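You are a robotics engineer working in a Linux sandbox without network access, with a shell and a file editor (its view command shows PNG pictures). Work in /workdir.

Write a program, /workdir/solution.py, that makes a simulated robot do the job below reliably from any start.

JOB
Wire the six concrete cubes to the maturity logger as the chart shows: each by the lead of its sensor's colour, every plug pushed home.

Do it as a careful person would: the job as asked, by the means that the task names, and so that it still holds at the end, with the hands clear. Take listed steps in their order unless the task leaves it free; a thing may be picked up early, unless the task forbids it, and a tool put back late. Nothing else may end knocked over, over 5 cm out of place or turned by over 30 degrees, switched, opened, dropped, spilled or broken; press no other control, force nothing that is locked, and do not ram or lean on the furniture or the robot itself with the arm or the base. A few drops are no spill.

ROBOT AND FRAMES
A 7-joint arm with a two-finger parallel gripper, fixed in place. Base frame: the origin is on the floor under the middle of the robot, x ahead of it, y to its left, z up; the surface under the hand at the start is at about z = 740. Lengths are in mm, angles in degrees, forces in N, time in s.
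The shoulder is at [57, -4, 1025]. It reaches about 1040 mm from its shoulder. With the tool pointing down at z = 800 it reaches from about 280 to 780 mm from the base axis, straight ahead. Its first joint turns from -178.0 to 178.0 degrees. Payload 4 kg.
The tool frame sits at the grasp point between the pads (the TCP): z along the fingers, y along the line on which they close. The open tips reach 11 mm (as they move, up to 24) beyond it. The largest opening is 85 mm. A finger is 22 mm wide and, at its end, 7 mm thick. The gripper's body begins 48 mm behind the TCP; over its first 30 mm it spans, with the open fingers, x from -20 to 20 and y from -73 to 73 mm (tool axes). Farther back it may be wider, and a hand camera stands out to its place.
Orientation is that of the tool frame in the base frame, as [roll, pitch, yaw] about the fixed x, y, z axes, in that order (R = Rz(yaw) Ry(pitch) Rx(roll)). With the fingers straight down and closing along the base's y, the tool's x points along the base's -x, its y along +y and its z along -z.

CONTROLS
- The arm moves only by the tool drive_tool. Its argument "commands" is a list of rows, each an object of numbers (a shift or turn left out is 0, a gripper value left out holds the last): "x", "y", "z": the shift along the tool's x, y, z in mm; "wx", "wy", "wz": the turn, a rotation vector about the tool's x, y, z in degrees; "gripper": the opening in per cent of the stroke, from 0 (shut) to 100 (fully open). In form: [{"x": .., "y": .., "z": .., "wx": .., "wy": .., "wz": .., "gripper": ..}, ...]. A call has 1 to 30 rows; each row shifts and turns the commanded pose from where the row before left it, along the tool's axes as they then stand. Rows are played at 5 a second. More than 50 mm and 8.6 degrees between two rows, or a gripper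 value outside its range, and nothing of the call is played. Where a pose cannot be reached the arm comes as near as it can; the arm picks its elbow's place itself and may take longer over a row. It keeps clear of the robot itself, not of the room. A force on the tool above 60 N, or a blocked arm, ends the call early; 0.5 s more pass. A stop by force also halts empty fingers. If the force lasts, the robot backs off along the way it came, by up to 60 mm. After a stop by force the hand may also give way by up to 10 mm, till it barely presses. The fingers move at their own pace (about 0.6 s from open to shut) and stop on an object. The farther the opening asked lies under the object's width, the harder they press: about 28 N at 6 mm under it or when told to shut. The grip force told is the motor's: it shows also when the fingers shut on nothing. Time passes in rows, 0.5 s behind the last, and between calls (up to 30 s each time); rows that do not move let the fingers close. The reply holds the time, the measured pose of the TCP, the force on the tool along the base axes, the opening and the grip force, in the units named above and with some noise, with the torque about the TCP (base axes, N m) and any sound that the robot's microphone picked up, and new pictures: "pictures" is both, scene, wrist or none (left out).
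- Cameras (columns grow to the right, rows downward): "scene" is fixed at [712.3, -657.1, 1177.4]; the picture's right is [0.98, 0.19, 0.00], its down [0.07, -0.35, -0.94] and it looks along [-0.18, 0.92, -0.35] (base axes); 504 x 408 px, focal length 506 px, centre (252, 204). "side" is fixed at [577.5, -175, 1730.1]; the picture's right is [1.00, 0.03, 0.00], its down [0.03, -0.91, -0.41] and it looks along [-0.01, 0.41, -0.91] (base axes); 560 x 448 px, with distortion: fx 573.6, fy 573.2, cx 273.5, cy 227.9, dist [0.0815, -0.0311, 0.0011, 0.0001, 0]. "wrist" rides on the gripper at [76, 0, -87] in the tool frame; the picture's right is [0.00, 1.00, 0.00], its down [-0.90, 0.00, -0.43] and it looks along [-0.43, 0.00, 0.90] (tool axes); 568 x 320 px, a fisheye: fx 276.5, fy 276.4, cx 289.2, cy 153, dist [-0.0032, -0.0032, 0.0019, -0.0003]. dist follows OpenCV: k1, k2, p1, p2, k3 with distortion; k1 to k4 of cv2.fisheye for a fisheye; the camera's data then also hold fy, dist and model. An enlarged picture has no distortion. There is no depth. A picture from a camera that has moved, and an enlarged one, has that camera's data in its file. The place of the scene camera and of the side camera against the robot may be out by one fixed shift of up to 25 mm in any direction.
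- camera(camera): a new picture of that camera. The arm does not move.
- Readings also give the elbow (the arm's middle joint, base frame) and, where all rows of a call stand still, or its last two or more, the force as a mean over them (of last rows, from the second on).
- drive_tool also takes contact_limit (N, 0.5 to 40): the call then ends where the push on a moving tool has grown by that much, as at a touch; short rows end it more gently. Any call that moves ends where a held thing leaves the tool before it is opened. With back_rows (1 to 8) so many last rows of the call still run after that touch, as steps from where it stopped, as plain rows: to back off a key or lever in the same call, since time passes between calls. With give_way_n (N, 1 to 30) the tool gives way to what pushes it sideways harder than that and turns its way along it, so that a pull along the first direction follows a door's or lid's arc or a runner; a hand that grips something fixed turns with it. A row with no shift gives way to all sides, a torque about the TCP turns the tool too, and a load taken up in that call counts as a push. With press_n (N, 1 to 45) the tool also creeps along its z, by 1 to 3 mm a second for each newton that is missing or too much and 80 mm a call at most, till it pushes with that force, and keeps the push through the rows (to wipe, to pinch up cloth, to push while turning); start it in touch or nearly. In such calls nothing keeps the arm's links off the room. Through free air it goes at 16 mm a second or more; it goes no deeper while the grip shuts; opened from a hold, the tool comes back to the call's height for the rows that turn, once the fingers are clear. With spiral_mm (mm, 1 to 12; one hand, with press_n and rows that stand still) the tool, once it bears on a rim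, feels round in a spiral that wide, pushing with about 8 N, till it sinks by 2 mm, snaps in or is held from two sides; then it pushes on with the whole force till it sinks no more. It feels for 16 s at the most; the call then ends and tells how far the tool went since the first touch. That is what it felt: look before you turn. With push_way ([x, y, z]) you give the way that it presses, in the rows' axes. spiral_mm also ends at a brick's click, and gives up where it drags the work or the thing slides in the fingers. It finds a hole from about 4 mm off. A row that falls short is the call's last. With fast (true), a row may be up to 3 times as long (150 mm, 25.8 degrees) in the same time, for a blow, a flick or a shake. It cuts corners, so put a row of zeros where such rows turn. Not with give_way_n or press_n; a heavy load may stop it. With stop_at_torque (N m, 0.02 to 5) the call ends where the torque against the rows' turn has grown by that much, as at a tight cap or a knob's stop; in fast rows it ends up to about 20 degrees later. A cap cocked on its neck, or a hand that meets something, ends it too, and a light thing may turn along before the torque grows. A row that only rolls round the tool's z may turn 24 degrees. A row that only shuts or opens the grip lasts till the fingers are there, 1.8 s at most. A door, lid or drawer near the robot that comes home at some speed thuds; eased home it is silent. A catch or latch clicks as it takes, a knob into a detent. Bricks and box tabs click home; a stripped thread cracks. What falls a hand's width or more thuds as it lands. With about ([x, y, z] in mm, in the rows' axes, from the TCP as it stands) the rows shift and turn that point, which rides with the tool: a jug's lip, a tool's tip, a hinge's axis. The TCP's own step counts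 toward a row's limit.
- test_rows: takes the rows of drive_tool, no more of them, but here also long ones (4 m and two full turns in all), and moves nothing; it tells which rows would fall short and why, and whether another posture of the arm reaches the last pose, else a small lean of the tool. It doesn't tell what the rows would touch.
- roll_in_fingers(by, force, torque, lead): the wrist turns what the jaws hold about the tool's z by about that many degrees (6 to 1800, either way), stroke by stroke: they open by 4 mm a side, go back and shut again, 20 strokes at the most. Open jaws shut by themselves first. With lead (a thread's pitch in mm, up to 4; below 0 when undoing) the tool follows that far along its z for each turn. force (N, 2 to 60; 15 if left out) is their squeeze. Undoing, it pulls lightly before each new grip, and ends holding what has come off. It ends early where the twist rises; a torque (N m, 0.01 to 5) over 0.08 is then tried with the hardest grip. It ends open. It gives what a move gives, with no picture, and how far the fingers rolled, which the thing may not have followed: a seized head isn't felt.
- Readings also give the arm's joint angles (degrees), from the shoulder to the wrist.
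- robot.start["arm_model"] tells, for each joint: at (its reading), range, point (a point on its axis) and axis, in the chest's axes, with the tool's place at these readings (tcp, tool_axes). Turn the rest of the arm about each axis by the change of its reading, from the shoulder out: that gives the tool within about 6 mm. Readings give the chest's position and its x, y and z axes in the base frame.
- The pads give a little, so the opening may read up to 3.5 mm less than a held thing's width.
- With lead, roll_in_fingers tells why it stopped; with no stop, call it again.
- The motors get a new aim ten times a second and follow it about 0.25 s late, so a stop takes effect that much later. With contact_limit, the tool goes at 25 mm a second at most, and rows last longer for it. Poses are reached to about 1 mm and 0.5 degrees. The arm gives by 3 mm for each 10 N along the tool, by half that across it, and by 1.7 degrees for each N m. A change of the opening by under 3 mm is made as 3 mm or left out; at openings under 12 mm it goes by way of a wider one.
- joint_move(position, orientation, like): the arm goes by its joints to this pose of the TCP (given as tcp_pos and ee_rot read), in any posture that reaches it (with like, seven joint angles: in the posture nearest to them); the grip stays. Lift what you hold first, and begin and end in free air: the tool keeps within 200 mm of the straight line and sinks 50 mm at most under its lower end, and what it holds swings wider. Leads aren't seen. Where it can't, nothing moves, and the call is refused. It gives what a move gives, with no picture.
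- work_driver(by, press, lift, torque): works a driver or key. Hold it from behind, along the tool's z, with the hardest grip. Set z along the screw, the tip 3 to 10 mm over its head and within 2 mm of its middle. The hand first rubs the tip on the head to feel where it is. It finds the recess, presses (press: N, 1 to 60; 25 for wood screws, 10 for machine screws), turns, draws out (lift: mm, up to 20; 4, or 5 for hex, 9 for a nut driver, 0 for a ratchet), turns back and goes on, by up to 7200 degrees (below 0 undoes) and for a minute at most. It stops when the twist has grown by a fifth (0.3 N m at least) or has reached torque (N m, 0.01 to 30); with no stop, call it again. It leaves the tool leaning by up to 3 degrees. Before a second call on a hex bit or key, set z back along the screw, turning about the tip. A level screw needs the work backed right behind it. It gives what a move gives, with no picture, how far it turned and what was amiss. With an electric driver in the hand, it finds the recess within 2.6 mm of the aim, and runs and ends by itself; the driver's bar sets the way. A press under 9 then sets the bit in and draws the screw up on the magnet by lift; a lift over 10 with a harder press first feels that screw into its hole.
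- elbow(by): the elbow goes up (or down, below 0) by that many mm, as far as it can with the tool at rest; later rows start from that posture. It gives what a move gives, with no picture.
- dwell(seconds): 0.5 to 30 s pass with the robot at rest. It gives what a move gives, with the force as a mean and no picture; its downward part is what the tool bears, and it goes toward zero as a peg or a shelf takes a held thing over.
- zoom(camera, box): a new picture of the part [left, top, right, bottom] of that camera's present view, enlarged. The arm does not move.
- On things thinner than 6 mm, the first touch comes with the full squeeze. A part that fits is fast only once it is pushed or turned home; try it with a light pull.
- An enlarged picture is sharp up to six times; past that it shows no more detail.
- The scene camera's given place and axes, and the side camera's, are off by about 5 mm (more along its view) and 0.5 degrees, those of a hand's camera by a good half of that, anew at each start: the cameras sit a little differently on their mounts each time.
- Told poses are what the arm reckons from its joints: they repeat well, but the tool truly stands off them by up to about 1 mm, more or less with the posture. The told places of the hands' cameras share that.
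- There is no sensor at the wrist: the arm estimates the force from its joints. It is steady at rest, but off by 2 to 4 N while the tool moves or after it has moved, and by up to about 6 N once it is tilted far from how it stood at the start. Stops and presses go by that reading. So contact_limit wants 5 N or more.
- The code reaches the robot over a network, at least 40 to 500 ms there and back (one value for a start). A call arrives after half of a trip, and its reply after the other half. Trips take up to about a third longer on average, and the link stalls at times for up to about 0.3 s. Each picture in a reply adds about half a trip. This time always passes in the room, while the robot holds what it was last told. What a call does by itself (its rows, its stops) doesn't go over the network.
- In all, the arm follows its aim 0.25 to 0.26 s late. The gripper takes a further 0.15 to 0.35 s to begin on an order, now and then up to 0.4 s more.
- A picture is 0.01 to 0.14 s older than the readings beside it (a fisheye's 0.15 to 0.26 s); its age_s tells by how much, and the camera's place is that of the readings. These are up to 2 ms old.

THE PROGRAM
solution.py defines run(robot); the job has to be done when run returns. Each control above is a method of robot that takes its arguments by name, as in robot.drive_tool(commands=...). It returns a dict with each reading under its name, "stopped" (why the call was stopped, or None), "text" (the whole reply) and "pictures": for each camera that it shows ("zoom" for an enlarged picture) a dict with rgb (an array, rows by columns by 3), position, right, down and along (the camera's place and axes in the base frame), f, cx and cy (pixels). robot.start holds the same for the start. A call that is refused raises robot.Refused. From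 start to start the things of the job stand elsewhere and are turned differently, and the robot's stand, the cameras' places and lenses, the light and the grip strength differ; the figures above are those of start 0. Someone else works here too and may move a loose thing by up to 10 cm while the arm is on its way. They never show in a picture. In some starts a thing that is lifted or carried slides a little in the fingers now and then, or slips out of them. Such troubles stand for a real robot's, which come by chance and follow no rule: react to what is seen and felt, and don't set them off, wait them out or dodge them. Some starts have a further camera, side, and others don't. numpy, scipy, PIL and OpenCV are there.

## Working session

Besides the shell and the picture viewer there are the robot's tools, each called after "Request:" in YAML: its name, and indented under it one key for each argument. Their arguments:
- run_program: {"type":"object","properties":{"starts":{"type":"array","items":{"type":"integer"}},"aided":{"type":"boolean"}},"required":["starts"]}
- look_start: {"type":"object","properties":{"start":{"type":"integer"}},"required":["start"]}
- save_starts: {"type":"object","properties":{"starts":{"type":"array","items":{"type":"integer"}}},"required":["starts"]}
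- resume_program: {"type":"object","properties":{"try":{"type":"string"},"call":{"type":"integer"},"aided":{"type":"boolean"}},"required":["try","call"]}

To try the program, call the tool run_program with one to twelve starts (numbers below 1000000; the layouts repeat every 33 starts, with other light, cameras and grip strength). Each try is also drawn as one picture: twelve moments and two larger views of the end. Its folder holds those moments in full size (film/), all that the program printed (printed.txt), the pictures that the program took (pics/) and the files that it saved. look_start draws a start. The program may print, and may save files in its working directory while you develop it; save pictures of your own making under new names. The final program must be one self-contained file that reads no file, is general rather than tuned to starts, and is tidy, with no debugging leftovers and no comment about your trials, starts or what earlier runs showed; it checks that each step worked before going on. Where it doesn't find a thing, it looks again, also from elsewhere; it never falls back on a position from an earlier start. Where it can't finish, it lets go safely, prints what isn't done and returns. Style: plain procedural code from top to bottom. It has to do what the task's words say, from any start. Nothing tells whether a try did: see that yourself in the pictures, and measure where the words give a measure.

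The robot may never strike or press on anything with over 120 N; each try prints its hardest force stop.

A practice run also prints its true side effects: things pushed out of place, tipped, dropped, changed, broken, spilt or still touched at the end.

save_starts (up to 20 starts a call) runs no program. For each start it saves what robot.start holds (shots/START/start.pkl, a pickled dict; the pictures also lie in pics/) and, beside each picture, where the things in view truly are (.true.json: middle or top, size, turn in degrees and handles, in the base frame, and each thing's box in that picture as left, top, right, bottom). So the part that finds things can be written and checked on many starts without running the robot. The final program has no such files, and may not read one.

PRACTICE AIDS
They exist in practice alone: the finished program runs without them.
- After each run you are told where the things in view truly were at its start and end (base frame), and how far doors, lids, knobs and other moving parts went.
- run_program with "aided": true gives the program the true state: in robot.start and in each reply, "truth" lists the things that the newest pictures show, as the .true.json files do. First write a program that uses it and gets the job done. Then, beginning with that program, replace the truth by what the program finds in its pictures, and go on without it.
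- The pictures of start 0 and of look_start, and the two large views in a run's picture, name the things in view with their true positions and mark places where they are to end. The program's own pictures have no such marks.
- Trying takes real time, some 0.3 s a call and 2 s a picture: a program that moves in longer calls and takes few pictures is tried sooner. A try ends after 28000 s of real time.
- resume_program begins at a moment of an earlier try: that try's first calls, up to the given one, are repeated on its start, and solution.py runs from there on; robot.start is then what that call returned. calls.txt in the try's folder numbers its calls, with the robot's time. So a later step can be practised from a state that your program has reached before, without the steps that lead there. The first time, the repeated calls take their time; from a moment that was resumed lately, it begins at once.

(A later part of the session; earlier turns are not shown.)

```bash
cd /workdir; sed -n 318,380p dev/p1_core.py; cat dev/p3*.py dev/p5*.py dev/p6*.py dev/p9*.py
```

```text
def room_for(points, radii, blocks):
    """The least gap between each set of balls and the obstacles."""
    gap = np.full(points.shape[:-2], np.inf)
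    for centre, axes, half in blocks:
        beyond = np.abs((points - centre) @ axes) - half
        distance = np.linalg.norm(np.maximum(beyond, 0), axis=-1) + np.minimum(beyond.max(-1), 0)
        gap = np.minimum(gap, (distance - radii).min(-1))
    return gap


def hand_room(job, poses, opening, more=()):
    """For each pose, the hand's gap to the things on the bench and to the bench itself."""
    balls = hand_balls(opening)
    points = in_base(np.atleast_2d(poses), balls[:, :3])
    gap = room_for(points, balls[:, 3], [*job["obstacles"].values(), *more])
    behind_pads = balls[:, 2] < -15
    above_bench = (points[:, behind_pads, 2] - balls[behind_pads, 3]).min(1) - BENCH_Z
    return np.minimum(gap, above_bench)


def rough_room(job, poses):
    """For each pose, roughly the hand's gap to the bench, the things on it and the leads that stand up from them."""
    return room_for(in_base(poses, ROUGH_HAND[:, :3]), ROUGH_HAND[:, 3], [*job["obstacles"].values(), *job["cables"].values(), BENCH])


def room_between(job, ones, others, count):
    """The hand's least gap while the joints move evenly from each of some postures to each of the others."""
    return rough_room(job, poses_at(job, np.linspace(ones, others, count).reshape(-1, 7))).reshape(count, -1).min(0)


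def bench_block(job, low, high):
    """An obstacle between two corners given in the bench's frame."""
    return block(from_bench(job, np.add(low, high) / 2), job["angle"], np.subtract(high, low))


# ---------------------------------------------------------------- moving

def note(job, reading):
    job["reading"] = reading
    job["clicks"] += str(reading.get("heard")).count("snap")
    return reading


def line_of_poses(start, goal, step):
    change = goal - start
    change[3] = wrap(change[3])
    count = max(np.linalg.norm(change[:3]) / step, (np.linalg.norm(change[3:5]) + abs(change[5])) / 7.5, 1)
    return start + np.linspace(0, 1, int(np.ceil(count)) + 1)[1:, None] * change


def rows_through(start, poses):
    poses = np.vstack([start, poses])
    axes = hand_axes(poses)
    back = axes[:-1].transpose(0, 2, 1)
    shifts = (back @ np.diff(poses[:, :3], axis=0)[:, :, None])[:, :, 0]
    turns = Rotation.from_matrix(back @ axes[1:]).as_rotvec(degrees=True)
    return [dict(zip(("x", "y", "z", "wx", "wy", "wz"), map(float, row))) for row in np.c_[shifts, turns]]


def miss(job, goal):
    """How far the hand is from poses, with a degree counted as 2 mm."""
    pose = present_pose(job)


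# ---------------------------------------------------------------- colours and outlines

def ramp(value, low, high):
    return np.clip((value - low) / (high - low), 0, 1)


def disc(size):
    return cv2.getStructuringElement(cv2.MORPH_ELLIPSE, (size, size))


def colour_shares(rgb, usual):
    """How much each pixel looks like each lead colour, and like black; 'usual' is the bench's brightness."""
    hue, saturation, value = np.moveaxis(cv2.cvtColor(rgb.astype(np.float32), cv2.COLOR_RGB2HSV), -1, 0)
    lit = ramp(value / usual, 0.3, 0.45)
    shares = {name: lit * ramp(np.abs(wrap(hue - own)), width + 8, width) * ramp(saturation, pale, pale + 0.12)
              for name, (own, width, pale) in HUES.items()}
    yellowness = (rgb[..., :2].min(-1) - np.float32(rgb[..., 2])) / usual
    shares["yellow"] *= ramp(yellowness - np.median(yellowness[value > 0.7 * usual]), 0.1, 0.24)
    shares["white"] = ramp(saturation, 0.17, 0.09) * ramp(value / usual, 0.7, 0.9)
    shares["black"] = ramp(value / usual, 0.62, 0.42) * ramp(saturation, 0.55, 0.4)
    return shares


def edge_directions(colours):
    """For each pixel the doubled angle of its edge, as a complex number of size 1 where the edge is clear."""
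    colours = cv2.GaussianBlur(np.log(colours + 20), (0, 0), 0.8)
    slope = np.nan_to_num(np.gradient(colours, axis=1) - 1j * np.gradient(colours, axis=0))
    return (slope ** 2).sum(2) / ((np.abs(slope) ** 2).sum(2) + 6e-4)


def outline_match(edges, outline, normals):
    """How well an outline, given in pixels to the right and up, fits at each pixel."""
    reach = int(np.abs(outline).max()) + 2
    kernel = np.zeros((2 * reach + 1,) * 2, complex)
    columns, rows = np.round(outline[:, :2] * [1, -1]).astype(int).T + reach
    np.add.at(kernel, (rows, columns), np.exp(2j * np.radians(normals)) / len(outline))
    return (cv2.filter2D(edges.real.copy(), -1, kernel.real.copy(), borderType=cv2.BORDER_CONSTANT)
            + cv2.filter2D(edges.imag.copy(), -1, kernel.imag.copy(), borderType=cv2.BORDER_CONSTANT))


def peaks(score, least, apart):
    """The rows and columns of a map's peaks, the highest first."""
    score = score.astype(np.float32)
    rows, columns = np.nonzero((score >= cv2.dilate(score, np.ones((apart, apart)))) & (score > least))
    order = np.argsort(-score[rows, columns])
    return rows[order], columns[order]


# ---------------------------------------------------------------- seeing the cubes

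def sensors_in(picture, near, half):
    """The sensors round a place: discs with a dark hole. Each has its score, place and colour."""
    grid = top_grid(np.array([*near[:2], SENSOR_TOP]), half, 1.0)
    colours = sample(picture, grid)
    around = np.arange(0, 360, 3.0)
    rim = outline_match(edge_directions(colours), SENSOR_RADIUS * level(around), around)
    value = np.nan_to_num(colours.max(2))
    hole = 1 - cv2.erode(value, np.ones((5, 5))) / (cv2.blur(value, (17, 17)) + 1)
    score = rim * (0.6 + 0.4 * ramp(hole, 0.1, 0.35))
    found = []
    for row, column in zip(*peaks(score, 0.4, 41)):
        face = grid[row, column] + level(around)[:, None] * np.arange(8, 16)[:, None]
        rgb = np.nanmedian(sample(picture, face), (0, 1))
        found.append({"score": score[row, column], "place": grid[row, column], "rgb": rgb})
    return found


def colour_misfits(rgb):
    """How far a colour is from each lead colour."""
    hue, saturation, _ = cv2.cvtColor(np.float32([[rgb]]), cv2.COLOR_RGB2HSV)[0, 0]
    misfits = {name: abs(wrap(hue - own)) / 30 + 2 * ramp(saturation, 0.25, 0.05) for name, (own, _, _) in HUES.items()}
    misfits["white"] = 8 * saturation
    return np.array([misfits[name] for name in COLOURS])


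def cube_under(picture, sensor, angle):
    """The obstacle that the cube under a sensor makes, found by the edges of its top."""
    grid = top_grid(np.array([*sensor[:2], CUBE_TOP]), 95, 1.0)
    edges = edge_directions(sample(picture, grid))
    best = (-1.0, None, None)
    for facing in angle + np.arange(-44, 45, 2.0):
        normals = np.repeat(facing + np.arange(4) * 90, 45)
        outline = CUBE_SIDE / 2 * level(normals) + np.tile(np.arange(-44, 45, 2), 4)[:, None] * level(normals + 90)
        score = outline_match(edges, outline, normals)[75:116, 75:116]
        if score.max() > best[0]:
            best = (score.max(), grid[75:116, 75:116].reshape(-1, 3)[score.argmax()], facing)
    return block(best[1] - UP * CUBE_SIDE / 2, best[2], [CUBE_SIDE] * 3)


def hole_near(picture, near, leeway):
    """The socket's dark hole near a place, and how well it matches."""
    step, reach = 0.2, 35
    grid = top_grid(near, leeway + reach * step, step)
    value = np.nan_to_num(sample(picture, grid).max(2))
    dark = np.hypot(*np.mgrid[-reach:reach + 1, -reach:reach + 1]) * step < HOLE_RADIUS
    match = cv2.matchTemplate(-value, cv2.GaussianBlur(dark.astype(np.float32), (0, 0), 2), cv2.TM_CCOEFF_NORMED)
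    return grid[reach:-reach, reach:-reach].reshape(-1, 3)[match.argmax()], match.max()


# ---------------------------------------------------------------- seeing the plugs

def patch(back, front, inner, outer):
    """Points [along, across] on both sides of a plug's axis."""
    across = np.arange(inner, outer + 0.1)
    return np.stack(np.meshgrid(np.arange(back, front + 0.1), np.r_[-across, across]), -1).reshape(-1, 2)


PLUG_PATTERN = {"barrel": patch(BARREL_BACK + 1, BARREL_FRONT - 1, 0.5, 5),
                "beside": np.vstack([patch(BARREL_BACK, BARREL_FRONT, 7, 9), patch(BARREL_FRONT + 1, BARREL_FRONT + 4, 3, 7),
                                     patch(BARREL_BACK - 4, BARREL_BACK - 1, 0.5, 7)]),
                "boot": patch(BOOT_END + 2, BARREL_BACK - 1, 0.5, 2),
                "beside boot": patch(BOOT_END, BARREL_BACK - 2, 6, 8)}


def plug_score(mean_over, own, black):
    """How much like a plug something is, from the means of two maps over the parts of the pattern."""
    body = mean_over(own, "barrel") - mean_over(own, "beside")
    boot = mean_over(black, "boot") - 0.6 * mean_over(black, "beside boot")
    return body * (0.5 + 0.5 * np.clip(boot, 0, 1))


def shares_of(picture):
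    return colour_shares(picture["rgb"], np.percentile(picture["rgb"].max(2), 65))


def score_at(picture, own, black, place, pin):
    """The score for a plug at a place, with its pin along a direction."""
    across = np.cross(pin, place - picture["position"])
    axes = np.array([pin, across / np.linalg.norm(across)])
    return plug_score(lambda image, part: np.nan_to_num(sample(picture, place + PLUG_PATTERN[part][None] @ axes, image)).mean(),
                      own, black)


def plugs_in(picture, colour, near, half):
    """The plugs of a colour that lie level round a place, the clearest first."""
    shares = shares_of(picture)
    if colour != "white":
        gleam = int(5 * picture["f"] / np.linalg.norm(near - picture["position"])) * 2 + 1
        closed = cv2.morphologyEx(np.float32(shares[colour]), cv2.MORPH_CLOSE, disc(gleam))
        shares[colour] = np.where(picture["rgb"].max(2) > 235, closed, shares[colour])
    grid = top_grid(near, half, 1.0)
    own, black = (np.nan_to_num(sample(picture, grid, shares[name])) for name in (colour, "black"))
    headings = np.arange(0, 360, 10.0)
    scores = []
    for way in headings:
        def mean_over(image, part):
            columns, rows = np.round(PLUG_PATTERN[part] @ level(np.array([way, way + 90]))[:, :2] * [1, -1]).astype(int).T + 28
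            kernel = np.zeros((57, 57), np.float32)
            np.add.at(kernel, (rows, columns), 1 / len(rows))
            return cv2.filter2D(image, -1, kernel, borderType=cv2.BORDER_CONSTANT)
        scores.append(plug_score(mean_over, own, black))

    found = []
    for row, column in list(zip(*peaks(np.max(scores, 0), 0.2, 15)))[:5]:
        start = np.array([*grid[row, column, :2], headings[np.argmax([score[row, column] for score in scores])]])
        fit = minimize(lambda p: -score_at(picture, shares[colour], shares["black"], np.array([*p[:2], near[2]]), level(p[2])),
                       start, method="Nelder-Mead",
                       options={"initial_simplex": start + np.diag([1.0, 1.0, 4.0, 0.0])[:, :3], "xatol": 0.1, "fatol": 0.01})
        found.append({"colour": colour, "score": -fit.fun, "place": np.array([*fit.x[:2], near[2]]), "heading": fit.x[2]})
    return sorted(found, key=lambda plug: -plug["score"])


def grip_seen(picture, pose, held, slides):
    """How a plug sits in the fingers, by its barrel's two rims: it may have slid along the pads or swung between them."""
    slide, swing = combinations(np.arange(*slides, 0.2), np.arange(-28, 28.1))

    def plug_at(slide, swing):
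        pin = Rotation.from_euler("y", swing[:, None], degrees=True).apply(held["pin"])
        return held["middle"] - PINCH * held["pin"] + (PINCH + slide[:, None]) * pin, pin

    middles, pins = plug_at(slide, swing)
    colours = cv2.GaussianBlur(np.log(picture["rgb"] + np.float32(20)), (0, 0), 1.2)
    edges = np.sqrt(np.linalg.norm(np.gradient(colours, axis=0), axis=2))
    around = np.radians(np.arange(-50, 51, 10))[:, None]
    arcs = np.sin(around) * [0, 1, 0] + np.cos(around) * np.cross([0, 1, 0], pins)[:, None]

    def edge_at(along, radius):
        rims = (middles + along * pins)[:, None] + radius * arcs
        return np.nan_to_num(sample(picture, rims @ hand_axes(pose).T + pose[:3], edges)).mean(1)

    score = (edge_at(BARREL_FRONT - 0.3, PLUG_RADIUS) - edge_at(BARREL_FRONT - 2.5, PLUG_RADIUS) / 2
             + edge_at(BARREL_BACK + 0.9, BOOT_RADIUS) - edge_at(BARREL_BACK + 4, PLUG_RADIUS) / 2)
    best = np.argmax(score - 0.002 * np.abs(slide) - 0.004 * np.abs(swing))
    middles, pins = plug_at(slide, swing - np.clip(0.35 * swing, -2, 2))
    return dict(held, middle=middles[best], pin=pins[best], slide=slide[best], swing=swing[best], score=score[best])


def look_at_grip(job, held, slides):
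    centre = in_base(present_pose(job), [held["middle"] + np.mean(slides) * held["pin"]])[0]
    return grip_seen(close_up(job, centre, 32 + np.ptp(slides) / 2), present_pose(job), held, slides)


def sits_well(grip, leeway=0.0):
    """Whether a plug is held so that it can be set into a hole: held farther back it skews, and swung it buckles."""
    return grip["score"] > 0.62 - leeway / 50 and -5.5 - leeway < grip["slide"] < 4.3 + leeway and abs(grip["swing"]) < 11 + leeway


# ---------------------------------------------------------------- the survey

def find_logger(job):
    """Find the logger, set the bench's frame by it and measure the hand camera's mounting error."""
    around = [520 * level(way) + UP * LOGGER_TOP for way in (0.0, 35.0, -35.0, 70.0, -70.0)]
    for place in orange_places(job["robot"].start["pictures"].values())[:3] + around:
        place = place + 50 * level(heading(place))
        score, middle, angle = socket_row(look_at(job, place, 380, 300), place, 260, np.arange(0, 180, 1.5))
        if score > 0.7:
            break
    else:
        return False
    if level(angle + 90) @ (middle - job["arm"]["shoulder"]) < 0:
        angle += 180
    place_logger(job, middle, angle)
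    bearing = heading(middle - job["arm"]["shoulder"])
    views = ((0, 0, 330), (-100, 0, 230), (-50, -20, 240), (0, 35, 260), (50, -20, 240), (100, 0, 230))
    sightings = [ring_sighting(look_at(job, middle, distance, 110, slope, bearing + turn), middle, angle)
                 for turn, slope, distance in views]
    job["camera error"], middle, angle = fit_logger(sightings, middle, angle)
    place_logger(job, middle, angle)
    log(job, "logger", score, middle, angle, job["camera error"], [len(s[1]) for s in sightings], to_bench(job, job["arm"]["shoulder"]))  # DEV
    return True


def place_logger(job, middle, angle):
    job.update(origin=middle * [1, 1, 0], angle=angle, bench=np.c_[level(angle), level(angle + 90), UP])
    job["obstacles"].update(logger=bench_block(job, [-106, -50, BENCH_Z], [106, 50, LOGGER_TOP]),
                            feet=bench_block(job, [-12, -70, BENCH_Z], [12, 70, BENCH_Z + 7]),
                            wall=bench_block(job, [-900, -900, 0], [-610, 900, 2000]))
    job["walls"] = [POST, job["obstacles"]["wall"]]
    job["obstacles"]["cubes"] = bench_block(job, [-520, -60, BENCH_Z], [520, 70, SENSOR_TOP])


def place_cube(job, colour, picture, sensor):
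    job["sensors"][colour] = hole_near(picture, sensor, 4)[0]
    job["obstacles"][colour, "cube"] = cube_under(picture, job["sensors"][colour], job["angle"])
    job["obstacles"][colour, "sensor"] = block(job["sensors"][colour] - 8 * UP, job["angle"], [34, 34, 16])


def find_cubes(job):
    """Find the six sensors, tell their colours apart and note where their cubes stand."""
    seen = []
    for along, away, slope in ((-300, 10, 0), (300, 10, 0), (-220, 30, 20), (220, 30, 20), (-420, 60, 10), (420, 60, 10)):
        place = from_bench(job, [along, away, SENSOR_TOP])
        picture = look_at(job, place, 320, 220, slope, job["angle"] + 90)
        for sensor in sensors_in(picture, place, 240):
            if sensor["score"] > 0.55 and hole_near(picture, sensor["place"], 4)[1] > 0.8:
                if all(np.linalg.norm(sensor["place"] - other["place"]) > 50 for other in seen):
                    seen.append(dict(sensor, picture=picture))
        if len(seen) >= 6:
            seen = sorted(seen, key=lambda sensor: -sensor["score"])[:6]
            for sensor, colour in zip(*linear_sum_assignment([colour_misfits(sensor["rgb"]) for sensor in seen])):
                place_cube(job, COLOURS[colour], seen[sensor]["picture"], seen[sensor]["place"])
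            del job["obstacles"]["cubes"]
            log(job, "cubes", {c: to_bench(job, p)[:2].round().tolist() for c, p in job["sensors"].items()})  # DEV
            return True
    return False


def find_cube_again(job, colour):
    """Look for a sensor round the place where it last stood."""
    place = job["sensors"][colour]
    for slope in (0, 25):
        picture = look_at(job, place, 300, 190, slope, job["angle"] + 90)
        for sensor in sensors_in(picture, place, 150):
            if sensor["score"] > 0.45 and COLOURS[colour_misfits(sensor["rgb"]).argmin()] == colour:
                log(job, " cube again", sensor["score"], sensor["place"] - place)  # DEV
                place_cube(job, colour, picture, sensor["place"])
                return


def find_chart(job):
    """Read the chart and note where it stands."""
    for along, distance, slope in ((0, 440, 55), (-120, 400, 60), (120, 400, 60), (0, 550, 50), (0, 360, 65)):
        place = from_bench(job, [along, 410, BENCH_Z + 130])
        found = read_chart(look_at(job, place, distance, 280, slope, job["angle"] + 90), job["angle"])
        if found:
            job["channels"], stand = found
            centre = on_chart(stand, 0.0, CHART_SIZE[1] / 2)
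            job["obstacles"]["chart"] = block(centre + 40 * level(stand[2] + 90) - 23 * UP, stand[2],
                                              [CHART_SIZE[0] + 10, 100, CHART_SIZE[1] + 10], CHART_LEAN)
            log(job, "chart", job["channels"], to_bench(job, [*stand[:2], 0]))  # DEV
            return True
    return False


def log(job, *items):
    def short(v):
        if isinstance(v, (float, np.floating)): return '%.2f' % v
        if isinstance(v, np.ndarray): return str(np.round(v, 1).tolist())
        return str(v).replace('np.float64', '').replace('np.float32', '')
    with open('log.txt', 'a') as f:
        print('%.0f #%d' % (job['reading']['t'], job.get('n', 0)), *map(short, items), file=f)


def keep(job, picture):
    import pickle
    job['n'] = job.get('n', 0) + 1
    meta = {k: v for k, v in picture.items() if k != 'rgb'}
    state = {k: v for k, v in job.items() if k not in ('robot', 'reading', 'lens', 'clutter')}
    with open('meta.pkl', 'ab') as f:
        pickle.dump((job['n'], meta, present_pose(job), state), f)


def moved_cubes(job, picture, along):
    out = {}
    for colour, place in job["first"].items():
        if abs(to_bench(job, place)[0] - along) < 180:
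            found = [s for s in sensors_in(picture, place, 90) if np.linalg.norm(s["place"] - place) < 80]
            out[colour[0]] = round(np.linalg.norm(found[0]["place"] - place)) if found else None
    return out
```

```bash
cd /workdir; cat dev/p7*.py
```

```text
# ---------------------------------------------------------------- taking a plug

def lead_masks(picture, grid):
    """For each colour, where its lead shows on a grid of points."""
    shares = {name: np.nan_to_num(sample(picture, grid, share)) for name, share in shares_of(picture).items()}
    shares["white"] = cv2.morphologyEx(shares["white"], cv2.MORPH_TOPHAT, disc(17))
    return [cv2.morphologyEx(np.uint8(shares[name] > 0.5), cv2.MORPH_OPEN, np.ones((2, 2))) for name in COLOURS]


def crossings(picture, centre, half):
    """For each two colours, how often the first one's lead lies on the second one's, which then seems to end beside it."""
    masks = lead_masks(picture, top_grid(np.array([*centre[:2], BENCH_Z + 3]), half, 1.0))
    for mask in masks:
        _, labels, stats, _ = cv2.connectedComponentsWithStats(mask)
        mask[np.hypot(stats[:, cv2.CC_STAT_WIDTH], stats[:, cv2.CC_STAT_HEIGHT])[labels] < 24] = 0
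    near = [cv2.dilate(mask, np.ones((3, 3))) for mask in masks]
    downs, rights = np.mgrid[-12:13, -12:13]
    counts = np.zeros((len(masks), len(masks)))
    for under, mask in enumerate(masks):
        area, *sums = (cv2.filter2D(np.float32(mask), -1, np.float32((np.hypot(downs, rights) < 12.5) * part)) for part in (1, downs, rights))
        inward = np.array(sums) / np.maximum(area, 1)
        for row, column in zip(*peaks(mask * np.hypot(*inward) * (area < 90), 4.0, 9)):
            beyond = np.array([[row], [column]]) - inward[:, row, column, None] * [0.4, 0.8, 1.2, 1.6, 2.0]
            rows, columns = np.clip(np.round(beyond).astype(int), 0, len(mask) - 1)
            counts[:, under] += [over != under and other[rows, columns].any() for over, other in enumerate(near)]
    return counts / 2


def gap_map(grid, taken):
    return {"corner": grid[0, 0], "gaps": cv2.distanceTransform(np.uint8(~taken), cv2.DIST_L2, 5)}


def gaps_at(gap_map, points):
    """How far points are from the nearest thing on a map."""
    index = np.round((points[..., :2] - gap_map["corner"][:2]) * [1, -1]).astype(int)
    inside = ((index >= 0) & (index < len(gap_map["gaps"]))).all(-1)
    index = np.clip(index, 0, len(gap_map["gaps"]) - 1)
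    return gap_map["gaps"][index[..., 1], index[..., 0]] * inside


def clutter_map(picture, centre, half):
    """A map of where leads lie on the bench or it isn't seen."""
    grid = top_grid(np.array([*centre[:2], BENCH_Z + 3]), half, 1.0)
    return gap_map(grid, np.any(lead_masks(picture, grid), 0) | np.isnan(sample(picture, grid)[..., 0]))


def follow_lead(own_map, start, way):
    """Points 6 mm apart along a lead from its plug's boot on, with the lead's heading at each."""
    points, ways, lost = [start], [way], 0
    turns = np.arange(-36, 37, 3.0)
    while len(points) < 36 and lost < 3:
        ahead = points[-1] + np.arange(3, 13, 1.5)[:, None, None] * level(ways[-1] + turns)
        sides = [gaps_at(own_map, ahead + side * level(ways[-1] + turns + 90)) for side in (-1.5, 0, 1.5)]
        misfit = np.minimum(sides, 4).mean((0, 1)) + 0.012 * np.abs(turns)
        lost = lost + 1 if misfit.min() > 1.6 else 0
        ways.append(ways[-1] + turns[misfit.argmin()])
        points.append(points[-1] + 6 * level(ways[-1]))
    return np.array(points[:len(points) - lost]), np.array(ways[:len(ways) - lost])


def surroundings(picture, plug):
    """Maps of all leads, of other colours and of other plugs round a plug; its own lead; and where others lie across it."""
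    z = plug["place"][2] - 3
    grid = top_grid(np.array([*plug["place"][:2], z]), 240, 1.0)
    masks, unseen = lead_masks(picture, grid), np.isnan(sample(picture, grid)[..., 0])
    shown, pin = at_height(picture, project(picture, plug["place"]), z), level(plug["heading"])
    along, across = (grid - shown) @ pin, np.abs((grid - shown) @ level(plug["heading"] + 90))
    outside = (np.abs(along) > 30) | (across > PLUG_RADIUS + 2)
    own = masks.pop(COLOURS.index(plug["colour"])) > 0
    others, thick = np.zeros_like(own), np.zeros_like(own)
    for mask in masks:
        _, labels = cv2.connectedComponents(mask)
        others |= (mask > 0) & (np.bincount(labels.ravel(), outside.ravel())[labels] > 30)
    for mask in masks + [np.uint8(own & outside)]:
        thick |= cv2.dilate(cv2.erode(mask, disc(8)), disc(13)) > 0
    covers = others & (across < 3.5) & (along > BOOT_END) & (along < BARREL_FRONT + 2)
    return {"leads": gap_map(grid, others | own & outside | unseen), "others": gap_map(grid, others | unseen),
            "plugs": gap_map(grid, thick), "covers": grid[covers] + 8 * UP if covers.sum() > 10 else np.zeros((0, 3)),
            "lead": follow_lead(gap_map(grid, own), shown + BOOT_END * pin, plug["heading"] + 180)}


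def pad_corners(opening):
    return np.array([(x, y, PAD_END) for x in (-PAD_HALF, PAD_HALF) for y in (-opening / 2 - 6, opening / 2 + 6)])


def grasp_poses(place, facing, tilt, roll, opening):
    """Poses with the pads' lower ends round a plug's axis at a place, and just touching what it lies on."""
    facing, tilt, roll = np.broadcast_arrays(facing, tilt, roll)
    pinch = np.stack([-8 * np.clip(tilt / 25, -1, 1), 0 * tilt, 0 * tilt + PAD_END - 4], -1)
    poses = pose_with(pinch, place, facing, tilt, roll)
    poses[..., 2] += place[..., 2] - PLUG_RADIUS - in_base(poses, pad_corners(opening))[..., 2].min(-1)
    return poses


def crowding(gap_map, poses, opening, inner=7.0):
    """The share of the fingers' way down and inwards that runs over something on a map."""
    along, across = combinations(np.arange(-10, 11, 4), np.arange(inner, opening / 2 + 8, 2.5))
    ways = level(poses[:, 3:4] + [0, 90])
    middles = in_base(poses, pad_corners(0))
    weights = np.exp(-(middles[..., 2:] - middles[..., 2:].min(1, keepdims=True)) / 8)
    middles = (middles * weights).sum(1) / weights.sum(1)
    points = middles[:, None] + np.c_[np.r_[along, along], np.r_[across, -across]] @ ways
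    return (gaps_at(gap_map, points) < 1).mean(1)


def traps(near, poses):
    """Which grasps would get a lead that lies across the plug between the fingers."""
    in_tool = (near["covers"] - poses[:, None, :3]) @ hand_axes(poses)
    return (np.abs(in_tool[..., 0]) < PAD_HALF + 6).any(1)


def reachable(job, poses, spare):
    """Which poses the arm can take and also come down to from above."""
    return spare_at(job, poses, [0, HOVER]).max(1) > spare


def habit(job, poses):
    """A cost that favours the grasp over which the hand already stands, and shuns those like one that failed."""
    cost = 12.0 * (miss(job, shifted(poses, UP * HOVER)) > 70)
    for failed in job["failed"]:
        apart = np.linalg.norm(poses[:, :3] - failed[:3], axis=1) + 0.4 * np.abs(wrap(poses[:, 3:] - failed[3:])).sum(1)
        cost += 4 * np.maximum(20 - apart, 0)
    return cost


def plugging_grasp(job, plug, near):
    """The grasp from behind in which a plug can be pushed home, if there is reach and room for it."""
    turn, behind = combinations([0, -8, 8, -16, 16], PINCH + np.array([0, -1.5, 2]))
    poses = grasp_poses(plug["place"] - behind[:, None] * level(plug["heading"]), plug["heading"] + turn, PICK_TILT, 0, OPENING)
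    crowd, room = crowding(near["leads"], poses, OPENING), hand_room(job, poses, OPENING)
    cost = np.abs(turn) + 2 * np.abs(behind - PINCH) + 300 * crowd + np.maximum(12 - room, 0) + habit(job, poses)
    good = reachable(job, poses, 3) & (room > 4) & (crowd < 0.04) & (cost < 60)
    if not good.any():
        return None
    return {"kind": "plugging", "pose": poses[good][cost[good].argmin()], "opening": OPENING, "cost": cost[good].min(), "height": 1.2}


def fetching_grasp(job, plug, near):
    """Any grasp in which a plug can be moved to a better place; held upright, the pads can stay above the leads beside it."""
    best, off_top = None, UP * 6 * (plug["place"][2] > PLUG_Z)
    misses = sum(np.linalg.norm(place - plug["place"]) < 15 for place in job["missed"])
    for opening, turns in ((18, [0]), (OPENING, [0, -10, 10]), (32, [-20, 20, -30, 30]), (40, [-40, 40])):
        turn, about, tilt, roll, behind = combinations(turns, [0, 180], np.arange(-30, 56, 10), np.arange(-14, 15, 7), [9, 3, -4, -9])
        poses = grasp_poses(plug["place"] - behind[:, None] * level(plug["heading"]),
                            plug["heading"] + turn + about, tilt, roll, opening)
        cost = 50 + 0.02 * turn ** 2 + 0.12 * roll ** 2 + 0.1 * np.abs(tilt - 15) + 0.3 * np.abs(behind - 3) + 4 * (opening < OPENING)
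        cost += 15 * (about > 0) + 45 * (np.abs(roll) > 10) + 25 * misses
        good = reachable(job, poses, 3) & ~traps(near, poses)
        poses, cost, upright = poses[good], cost[good], ((np.abs(tilt) <= 10) & (roll == 0))[good]
        if good.any():
            room, crowd = hand_room(job, shifted(poses, off_top), opening), crowding(near["leads"], poses, opening)
            cost += np.where(upright, 70, 200) * crowd + 500 * crowding(near["plugs"], poses, opening)
            cost += 600 * crowding(near["others"], poses, opening, 1.0) * (len(near["covers"]) > 0)
            cost += 2 * np.maximum(12 - room, 0) + 1000 * (room < 3) + habit(job, poses)
            pick = cost.argmin()
            if cost[pick] < (best["cost"] if best else 1000):
                best = {"kind": "fetching", "pose": poses[pick], "opening": opening, "cost": cost[pick],
                        "height": 3.6 if upright[pick] and crowd[pick] > 0.02 else 1.2}
    return best


def drawing_grasp(job, plug, near):
    """A grasp on a plug's lead, by which it can be drawn out from among other things."""
    (points, ways), best = near["lead"], None
    numbers = [number for number in range(2, len(points) - 1) if number < 12 or number % 2]
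    for opening, turns in ((18, [0, -20, 20]), (32, [-40, 40]), (40, [-55, 55])) if numbers and plug["place"][2] == PLUG_Z else ():
        number, turn, about, tilt = combinations(numbers, turns, [0, 180], [-25, 0, 15, 30, 45])
        poses = grasp_poses(points[number.astype(int)] + 3 * UP, ways[number.astype(int)] + turn + about, tilt, 0, opening)
        room = hand_room(job, poses, opening)
        cost = 95 + 0.8 * number + 0.015 * turn ** 2 + 0.1 * np.abs(tilt - 15) + 2 * np.maximum(12 - room, 0) + habit(job, poses)
        cost += 500 * (crowding(near["others"], poses, opening, 1.0) + crowding(near["plugs"], poses, opening, 1.0))
        cost += 1000 * ((room < 3) | traps(near, poses) | ~reachable(job, poses, 3))
        if cost.min() < (best["cost"] if best else 1000):
            best = {"kind": "drawing", "pose": poses[cost.argmin()], "opening": opening, "cost": cost.min(), "height": 0.6}
    return best


def grasp_for(job, plug, picture):
    """The best grasp for a plug, with the way in which to slide it out if a lead lies across it."""
    near = surroundings(picture, plug)
    if plug["score"] > 0.55 and plug["place"][2] == PLUG_Z and len(near["covers"]) == 0:
        grasp = plugging_grasp(job, plug, near)
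        if grasp:
            return grasp
    grasps = [grasp for grasp in (fetching_grasp(job, plug, near), drawing_grasp(job, plug, near)) if grasp]
    if not grasps:
        return None
    grasp = min(grasps, key=lambda grasp: grasp["cost"])
    pinch = in_base(grasp["pose"], [[0, 0, PAD_END]])[0]
    if len(near["covers"]):
        grasp["way out"] = level(heading(pinch - near["covers"].mean(0)))
    grasp["alone"] = grasp["kind"] == "fetching" and gaps_at(near["others"], near["lead"][0][:5]).min() > 3 and "way out" not in grasp
    return grasp


def hidden(job, picture, place):
    """Whether something that stands on the bench is between the camera and a place."""
    line = np.linspace(place, picture["position"], 80)
    return room_for(line, 0.0, job["obstacles"].values()) < 0


def loose_plugs(job, picture, colour, near, half, least):
    """The loose plugs of a colour round a place, leaving out faint ones next to clear ones or found wrong before."""
    plugs = [plug for plug in plugs_in(picture, colour, near, half)
             if plug["score"] > least and not hidden(job, picture, plug["place"]) and rests(job, plug["place"])
             and (plug["score"] > 0.7 or all(np.linalg.norm(plug["place"] - place) > 15 for place in job["mistaken"]))]
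    return [plug for plug in plugs if plug["score"] > plugs[0]["score"] - 0.35]


def rests(job, place):
    """Whether there is something under a place for a plug to lie on."""
    return room_for(place[None], PLUG_RADIUS + 2, [BENCH, *job["obstacles"].values()]) < 0


def overview(job, place, distance):
    picture = look_at(job, place, distance, 0.62 * distance)
    if distance == FIRST_VIEWS[0][2]:
        job["clutter"] = clutter_map(picture, place, 260)
    return picture


def bench_views(job, views):
    return [(from_bench(job, [along, away, PLUG_Z]), distance, least) for along, away, distance, least in views]


def search_views(job, colour):
    """Where to look for a plug: on the bench, on the logger and its cube (first, if it fell there), and in the corners."""
    tops = [from_bench(job, [0, 0, LOGGER_TOP]), np.array([*job["sensors"][colour][:2], CUBE_TOP])]
    first, on_top = bench_views(job, FIRST_VIEWS), [(top + PLUG_RADIUS * UP, 260, 0.5) for top in tops]
    return (on_top + first if job["fallen"] else first + on_top) + bench_views(job, MORE_VIEWS)


def choose_plug(job, colour):
    """A loose plug of a colour and a grasp for it; of two, the one more hemmed in, as the other will be pulled about."""
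    for place, distance, least in search_views(job, colour):
        picture = overview(job, place, distance)
        plugs = loose_plugs(job, picture, colour, place, 0.7 * distance, least)[:2]
        for plug in sorted(plugs, key=lambda plug: room_for(plug["place"][None], 0.0, job["obstacles"].values())):
            grasp = grasp_for(job, plug, picture)
            log(job, colour, [(round(p["score"], 2), to_bench(job, p["place"]).round().tolist(), round(wrap(p["heading"] - job["angle"]))) for p in plugs], grasp and (grasp["kind"], round(grasp["cost"]), np.round(wrap(grasp["pose"][3:] - [plug["heading"], 0, 0])).tolist(), "way out" in grasp))  # DEV
            if grasp:
                job["fallen"] = plug["place"][2] > PLUG_Z
                return plug, grasp
    return None, None


def held_as(plug, pose):
    """A plug's middle and pin in the tool's frame once the fingers have shut on it at a pose."""
    axes = hand_axes(pose)
    along = np.cross([0, 1, 0], UP @ axes)
    along *= np.copysign(1, along @ (level(plug["heading"]) @ axes)) / np.linalg.norm(along)
    return {"colour": plug["colour"], "middle": (plug["place"] - pose[:3]) @ axes * [1, 0, 1], "pin": along, "pose": pose}


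def come_over(job, plug, grasp, hole):
    """Bring the open fingers over a plug and look again from there, till the grasp stands."""
    for _ in range(4):
        hover, planned = shifted(grasp["pose"], UP * HOVER), grasp
        later_costs = carrying_costs(job, held_as(plug, grasp["pose"]), hole) if grasp["kind"] == "plugging" else 0.0
        set_fingers(job, max([OPENING] + [wide for wide in (36, 48, 60) if hand_room(job, hover, wide)[0] > 10]))
        if not travel(job, hover, onward=HOVER, later_costs=later_costs):
            break
        picture = close_up(job, plug["place"], 100)
        plugs = loose_plugs(job, picture, plug["colour"], plug["place"], 60, 0.36)
        log(job, " near", [(round(p["score"], 2), (p["place"] - plug["place"]).round(1)[:2].tolist(), round(wrap(p["heading"] - plug["heading"]))) for p in plugs])  # DEV
        if not plugs and grasp["kind"] == "drawing":
            return plug, grasp
        if not plugs:
            job["mistaken"].append(plug["place"])
            break
        plug = min(plugs, key=lambda other: np.linalg.norm(other["place"] - plug["place"]))
        grasp = grasp_for(job, plug, picture)
        log(job, " grasp", grasp and (grasp["kind"], round(grasp["cost"]), "way out" in grasp, grasp.get("alone")))  # DEV
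        if not grasp:
            break
        if miss(job, shifted(grasp["pose"], UP * HOVER)) < 70 and grasp["kind"] in (planned["kind"], "fetching"):
            return plug, grasp
    job["failed"].append(planned["pose"])
    return None, None


def take(job, plug, grasp):
    """Lower the fingers round a plug and pick it up. Tells how it is held, or None."""
    if go(job, shifted(grasp["pose"], UP * HOVER), opening=grasp["opening"]):
        go(job, shifted(grasp["pose"], UP * 16), step=20)
    return pick_up(job, plug, grasp)


def shut_at(job, pose, height):
    """Feel for the ground with the open fingers and shut them just above it. Tells how high they touched, and their opening."""
    if not job["reading"]["stopped"]:
        go(job, shifted(pose, UP * -3), step=2.5, contact_limit=6)
    touch = present_pose(job)[2] - pose[2]
    if touch > 8:
        return touch, 0.0
    go(job, shifted(pose, UP * (touch + (height if touch < 2.2 else 0.3))))
    return touch, set_fingers(job, 0)


def pick_up(job, plug, grasp):
    """Shut the fingers on a plug and lift it. Tells how it is held, or None.

    For plugging, the grip is looked at first, and taken anew where the plug lies farther along than was thought.
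    """
    pose, kind = grasp["pose"], grasp["kind"]
    for tries_left in (2, 1, 0):
        touch, width = shut_at(job, pose, grasp["height"])
        log(job, " take", kind, "touch", touch, "width", width, "miss", miss(job, pose), "up", grasp["height"])  # DEV
        if not (0.8 < width < 9 if kind == "drawing" else 9 < width < 26):
            job["failed"].append(pose)
            if kind == "fetching":
                job["missed"].append(plug["place"])
            if plug["score"] < 0.7:
                job["mistaken"].append(plug["place"])
            let_go(job, grasp["opening"], UP * HOVER)
            return None
        held = dict(held_as(plug, present_pose(job)), firm=False, alone=grasp.get("alone", True))
        if kind != "plugging" or touch > 2.2 or width > 13.5:
            break
        grip = look_at_grip(job, held, (-24, 16))
        log(job, " grip", grip["slide"], round(grip["swing"]), grip["score"])  # DEV
        held["firm"], shift = sits_well(grip), (grip["slide"] + (4 if grip["slide"] > 4 else 1)) * level(plug["heading"])
        if held["firm"] or np.linalg.norm(shift) < 4 or not tries_left or hand_room(job, shifted(pose, shift), LOOSE_OPENING)[0] < 3:
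            break
        plug, pose = dict(plug, place=plug["place"] + shift), shifted(pose, shift)
        set_fingers(job, LOOSE_OPENING)
        go(job, shifted(pose, UP * 2.5), step=6)
    if kind == "plugging" and not held["firm"]:
        job["failed"].append(pose)
    slid = shifted(np.tile(present_pose(job), (4, 1)), np.outer([55, 35, 20, 0], grasp.get("way out", [0, 0, 0])) + 6 * UP)
    slid = slid[np.argmax(np.r_[(reachable(job, slid, 2) & (hand_room(job, slid, 12) > 5))[:3], True])]
    go(job, slid, shifted(slid, UP * 29), step=15)
    return held if holding(job) else None


def let_go(job, opening, away):
    set_fingers(job, opening)
    go(job, shifted(present_pose(job), away), step=15)


def free_spot(job, held, anchor):
    """The pose in which to lay a held plug down so that it can be taken from behind, and how it will then lie."""
    taken = held["pose"]
    place, way = in_base(taken, [held["middle"]])[0], heading(hand_axes(taken) @ held["pin"])
    along, away, turn = combinations(np.arange(-260, 261, 20), np.arange(90, 291, 20), np.arange(-180, 180, 15))
    spots = from_bench(job, np.c_[along, away, 0 * turn + PLUG_Z])
    poses = pose_with(held["middle"], spots, taken[3] + turn, taken[4], taken[5])
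    poses[:, 2] = taken[2] + PLUG_Z - place[2]
    cost = 0.08 * np.linalg.norm(spots - place, axis=1) + 0.2 * np.abs(turn)
    gaps = gaps_at(job["clutter"], spots[:, None] + np.array([-25, -9, 5, 22])[:, None] * level(way + turn)[:, None])
    cost += 3 * np.maximum([15, 32, 25, 15] - gaps, 0).sum(1)
    for failed in job["failed"]:
        cost += np.maximum(60 - np.linalg.norm(spots - failed[:3], axis=1), 0)
    if anchor is not None:
        cost += np.maximum(np.linalg.norm(spots - anchor, axis=1) - 350, 0)
    cheap = np.argsort(cost)[:3000]
    poses, spots, ways, cost = poses[cheap], spots[cheap], way + turn[cheap], cost[cheap]
    later = [grasp_poses(spots - PINCH * level(ways), ways + off, PICK_TILT, 0, OPENING) for off in (0, -12, 12)]
    cost += 1000 * (spare_at(job, poses, [0, HOVER]).max(1) < 3) + 500 * ~reachable(job, later[0], 8)
    cost += sum(20 * ~reachable(job, grasps, 5) for grasps in later[1:])
    cheap = np.argsort(cost)[:600]
    cost = cost[cheap] + 20 * np.maximum(15 - hand_room(job, poses[cheap], 32), 0)
    cost += sum(weight * np.maximum(15 - hand_room(job, grasps[cheap], OPENING), 0) for weight, grasps in zip((10, 1, 1), later))
    best = cheap[cost.argmin()]
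    log(job, " spot", to_bench(job, spots[best])[:2], "turn", wrap(ways[best] - way), "cost", cost.min())  # DEV
    return poses[best], {"colour": held["colour"], "score": 1.0, "place": spots[best], "heading": ways[best]}


def swing_back(pose, plug):
    """The poses through which the hand swings round a lying plug, from one grasp to the grasp from behind."""
    parts = np.linspace(0.2, 1, 5)
    return grasp_poses(plug["place"] - 8 * level(plug["heading"]), plug["heading"],
                       pose[4] + parts * (PICK_TILT - pose[4]), pose[5] * (1 - parts), LOOSE_OPENING)


def lay_down(job, held, anchor, hole, may_swing):
    """Carry a held plug to a free spot, for a better grip. Tells how it is then held, or else how it should lie.

    Where the hand can swing round to the grasp from behind, the fingers only loosen, so that the lead can't turn the plug away.
    """
    pose, plug = free_spot(job, held, anchor)
    swing, later_costs = swing_back(pose, plug), 0.0
    spare = spare_along(job, [pose, *swing[2::2], shifted(swing[-1], UP * 35)])[0]
    can_swing = may_swing and held["alone"] and held["pin"][0] > 0 and spare.max() > 2 and hand_room(job, swing, LOOSE_OPENING).min() > 4
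    if can_swing:
        later_costs = carrying_costs(job, held_as(plug, swing[-1]), hole) / 2 + 400 * (spare < 2) + 3 * np.maximum(8 - spare, 0)
    there = travel(job, shifted(pose, UP * 15), 800, 15, later_costs) and holding(job)
    if holding(job):
        now = present_pose(job)
        go(job, shifted(now, UP * (pose[2] + 0.5 - now[2])), step=4, contact_limit=8)
    log(job, " laid", there, miss(job, pose), job["reading"]["gripper_width"], "swing", can_swing)  # DEV
    if there and can_swing:
        set_fingers(job, LOOSE_OPENING)
        go(job, *shifted(swing, UP * 3), step=6)
        return pick_up(job, plug, {"kind": "plugging", "pose": swing[-1], "opening": OPENING, "height": 1.2}), None
    let_go(job, 28, UP * HOVER)
    return None, plug if there else None
```

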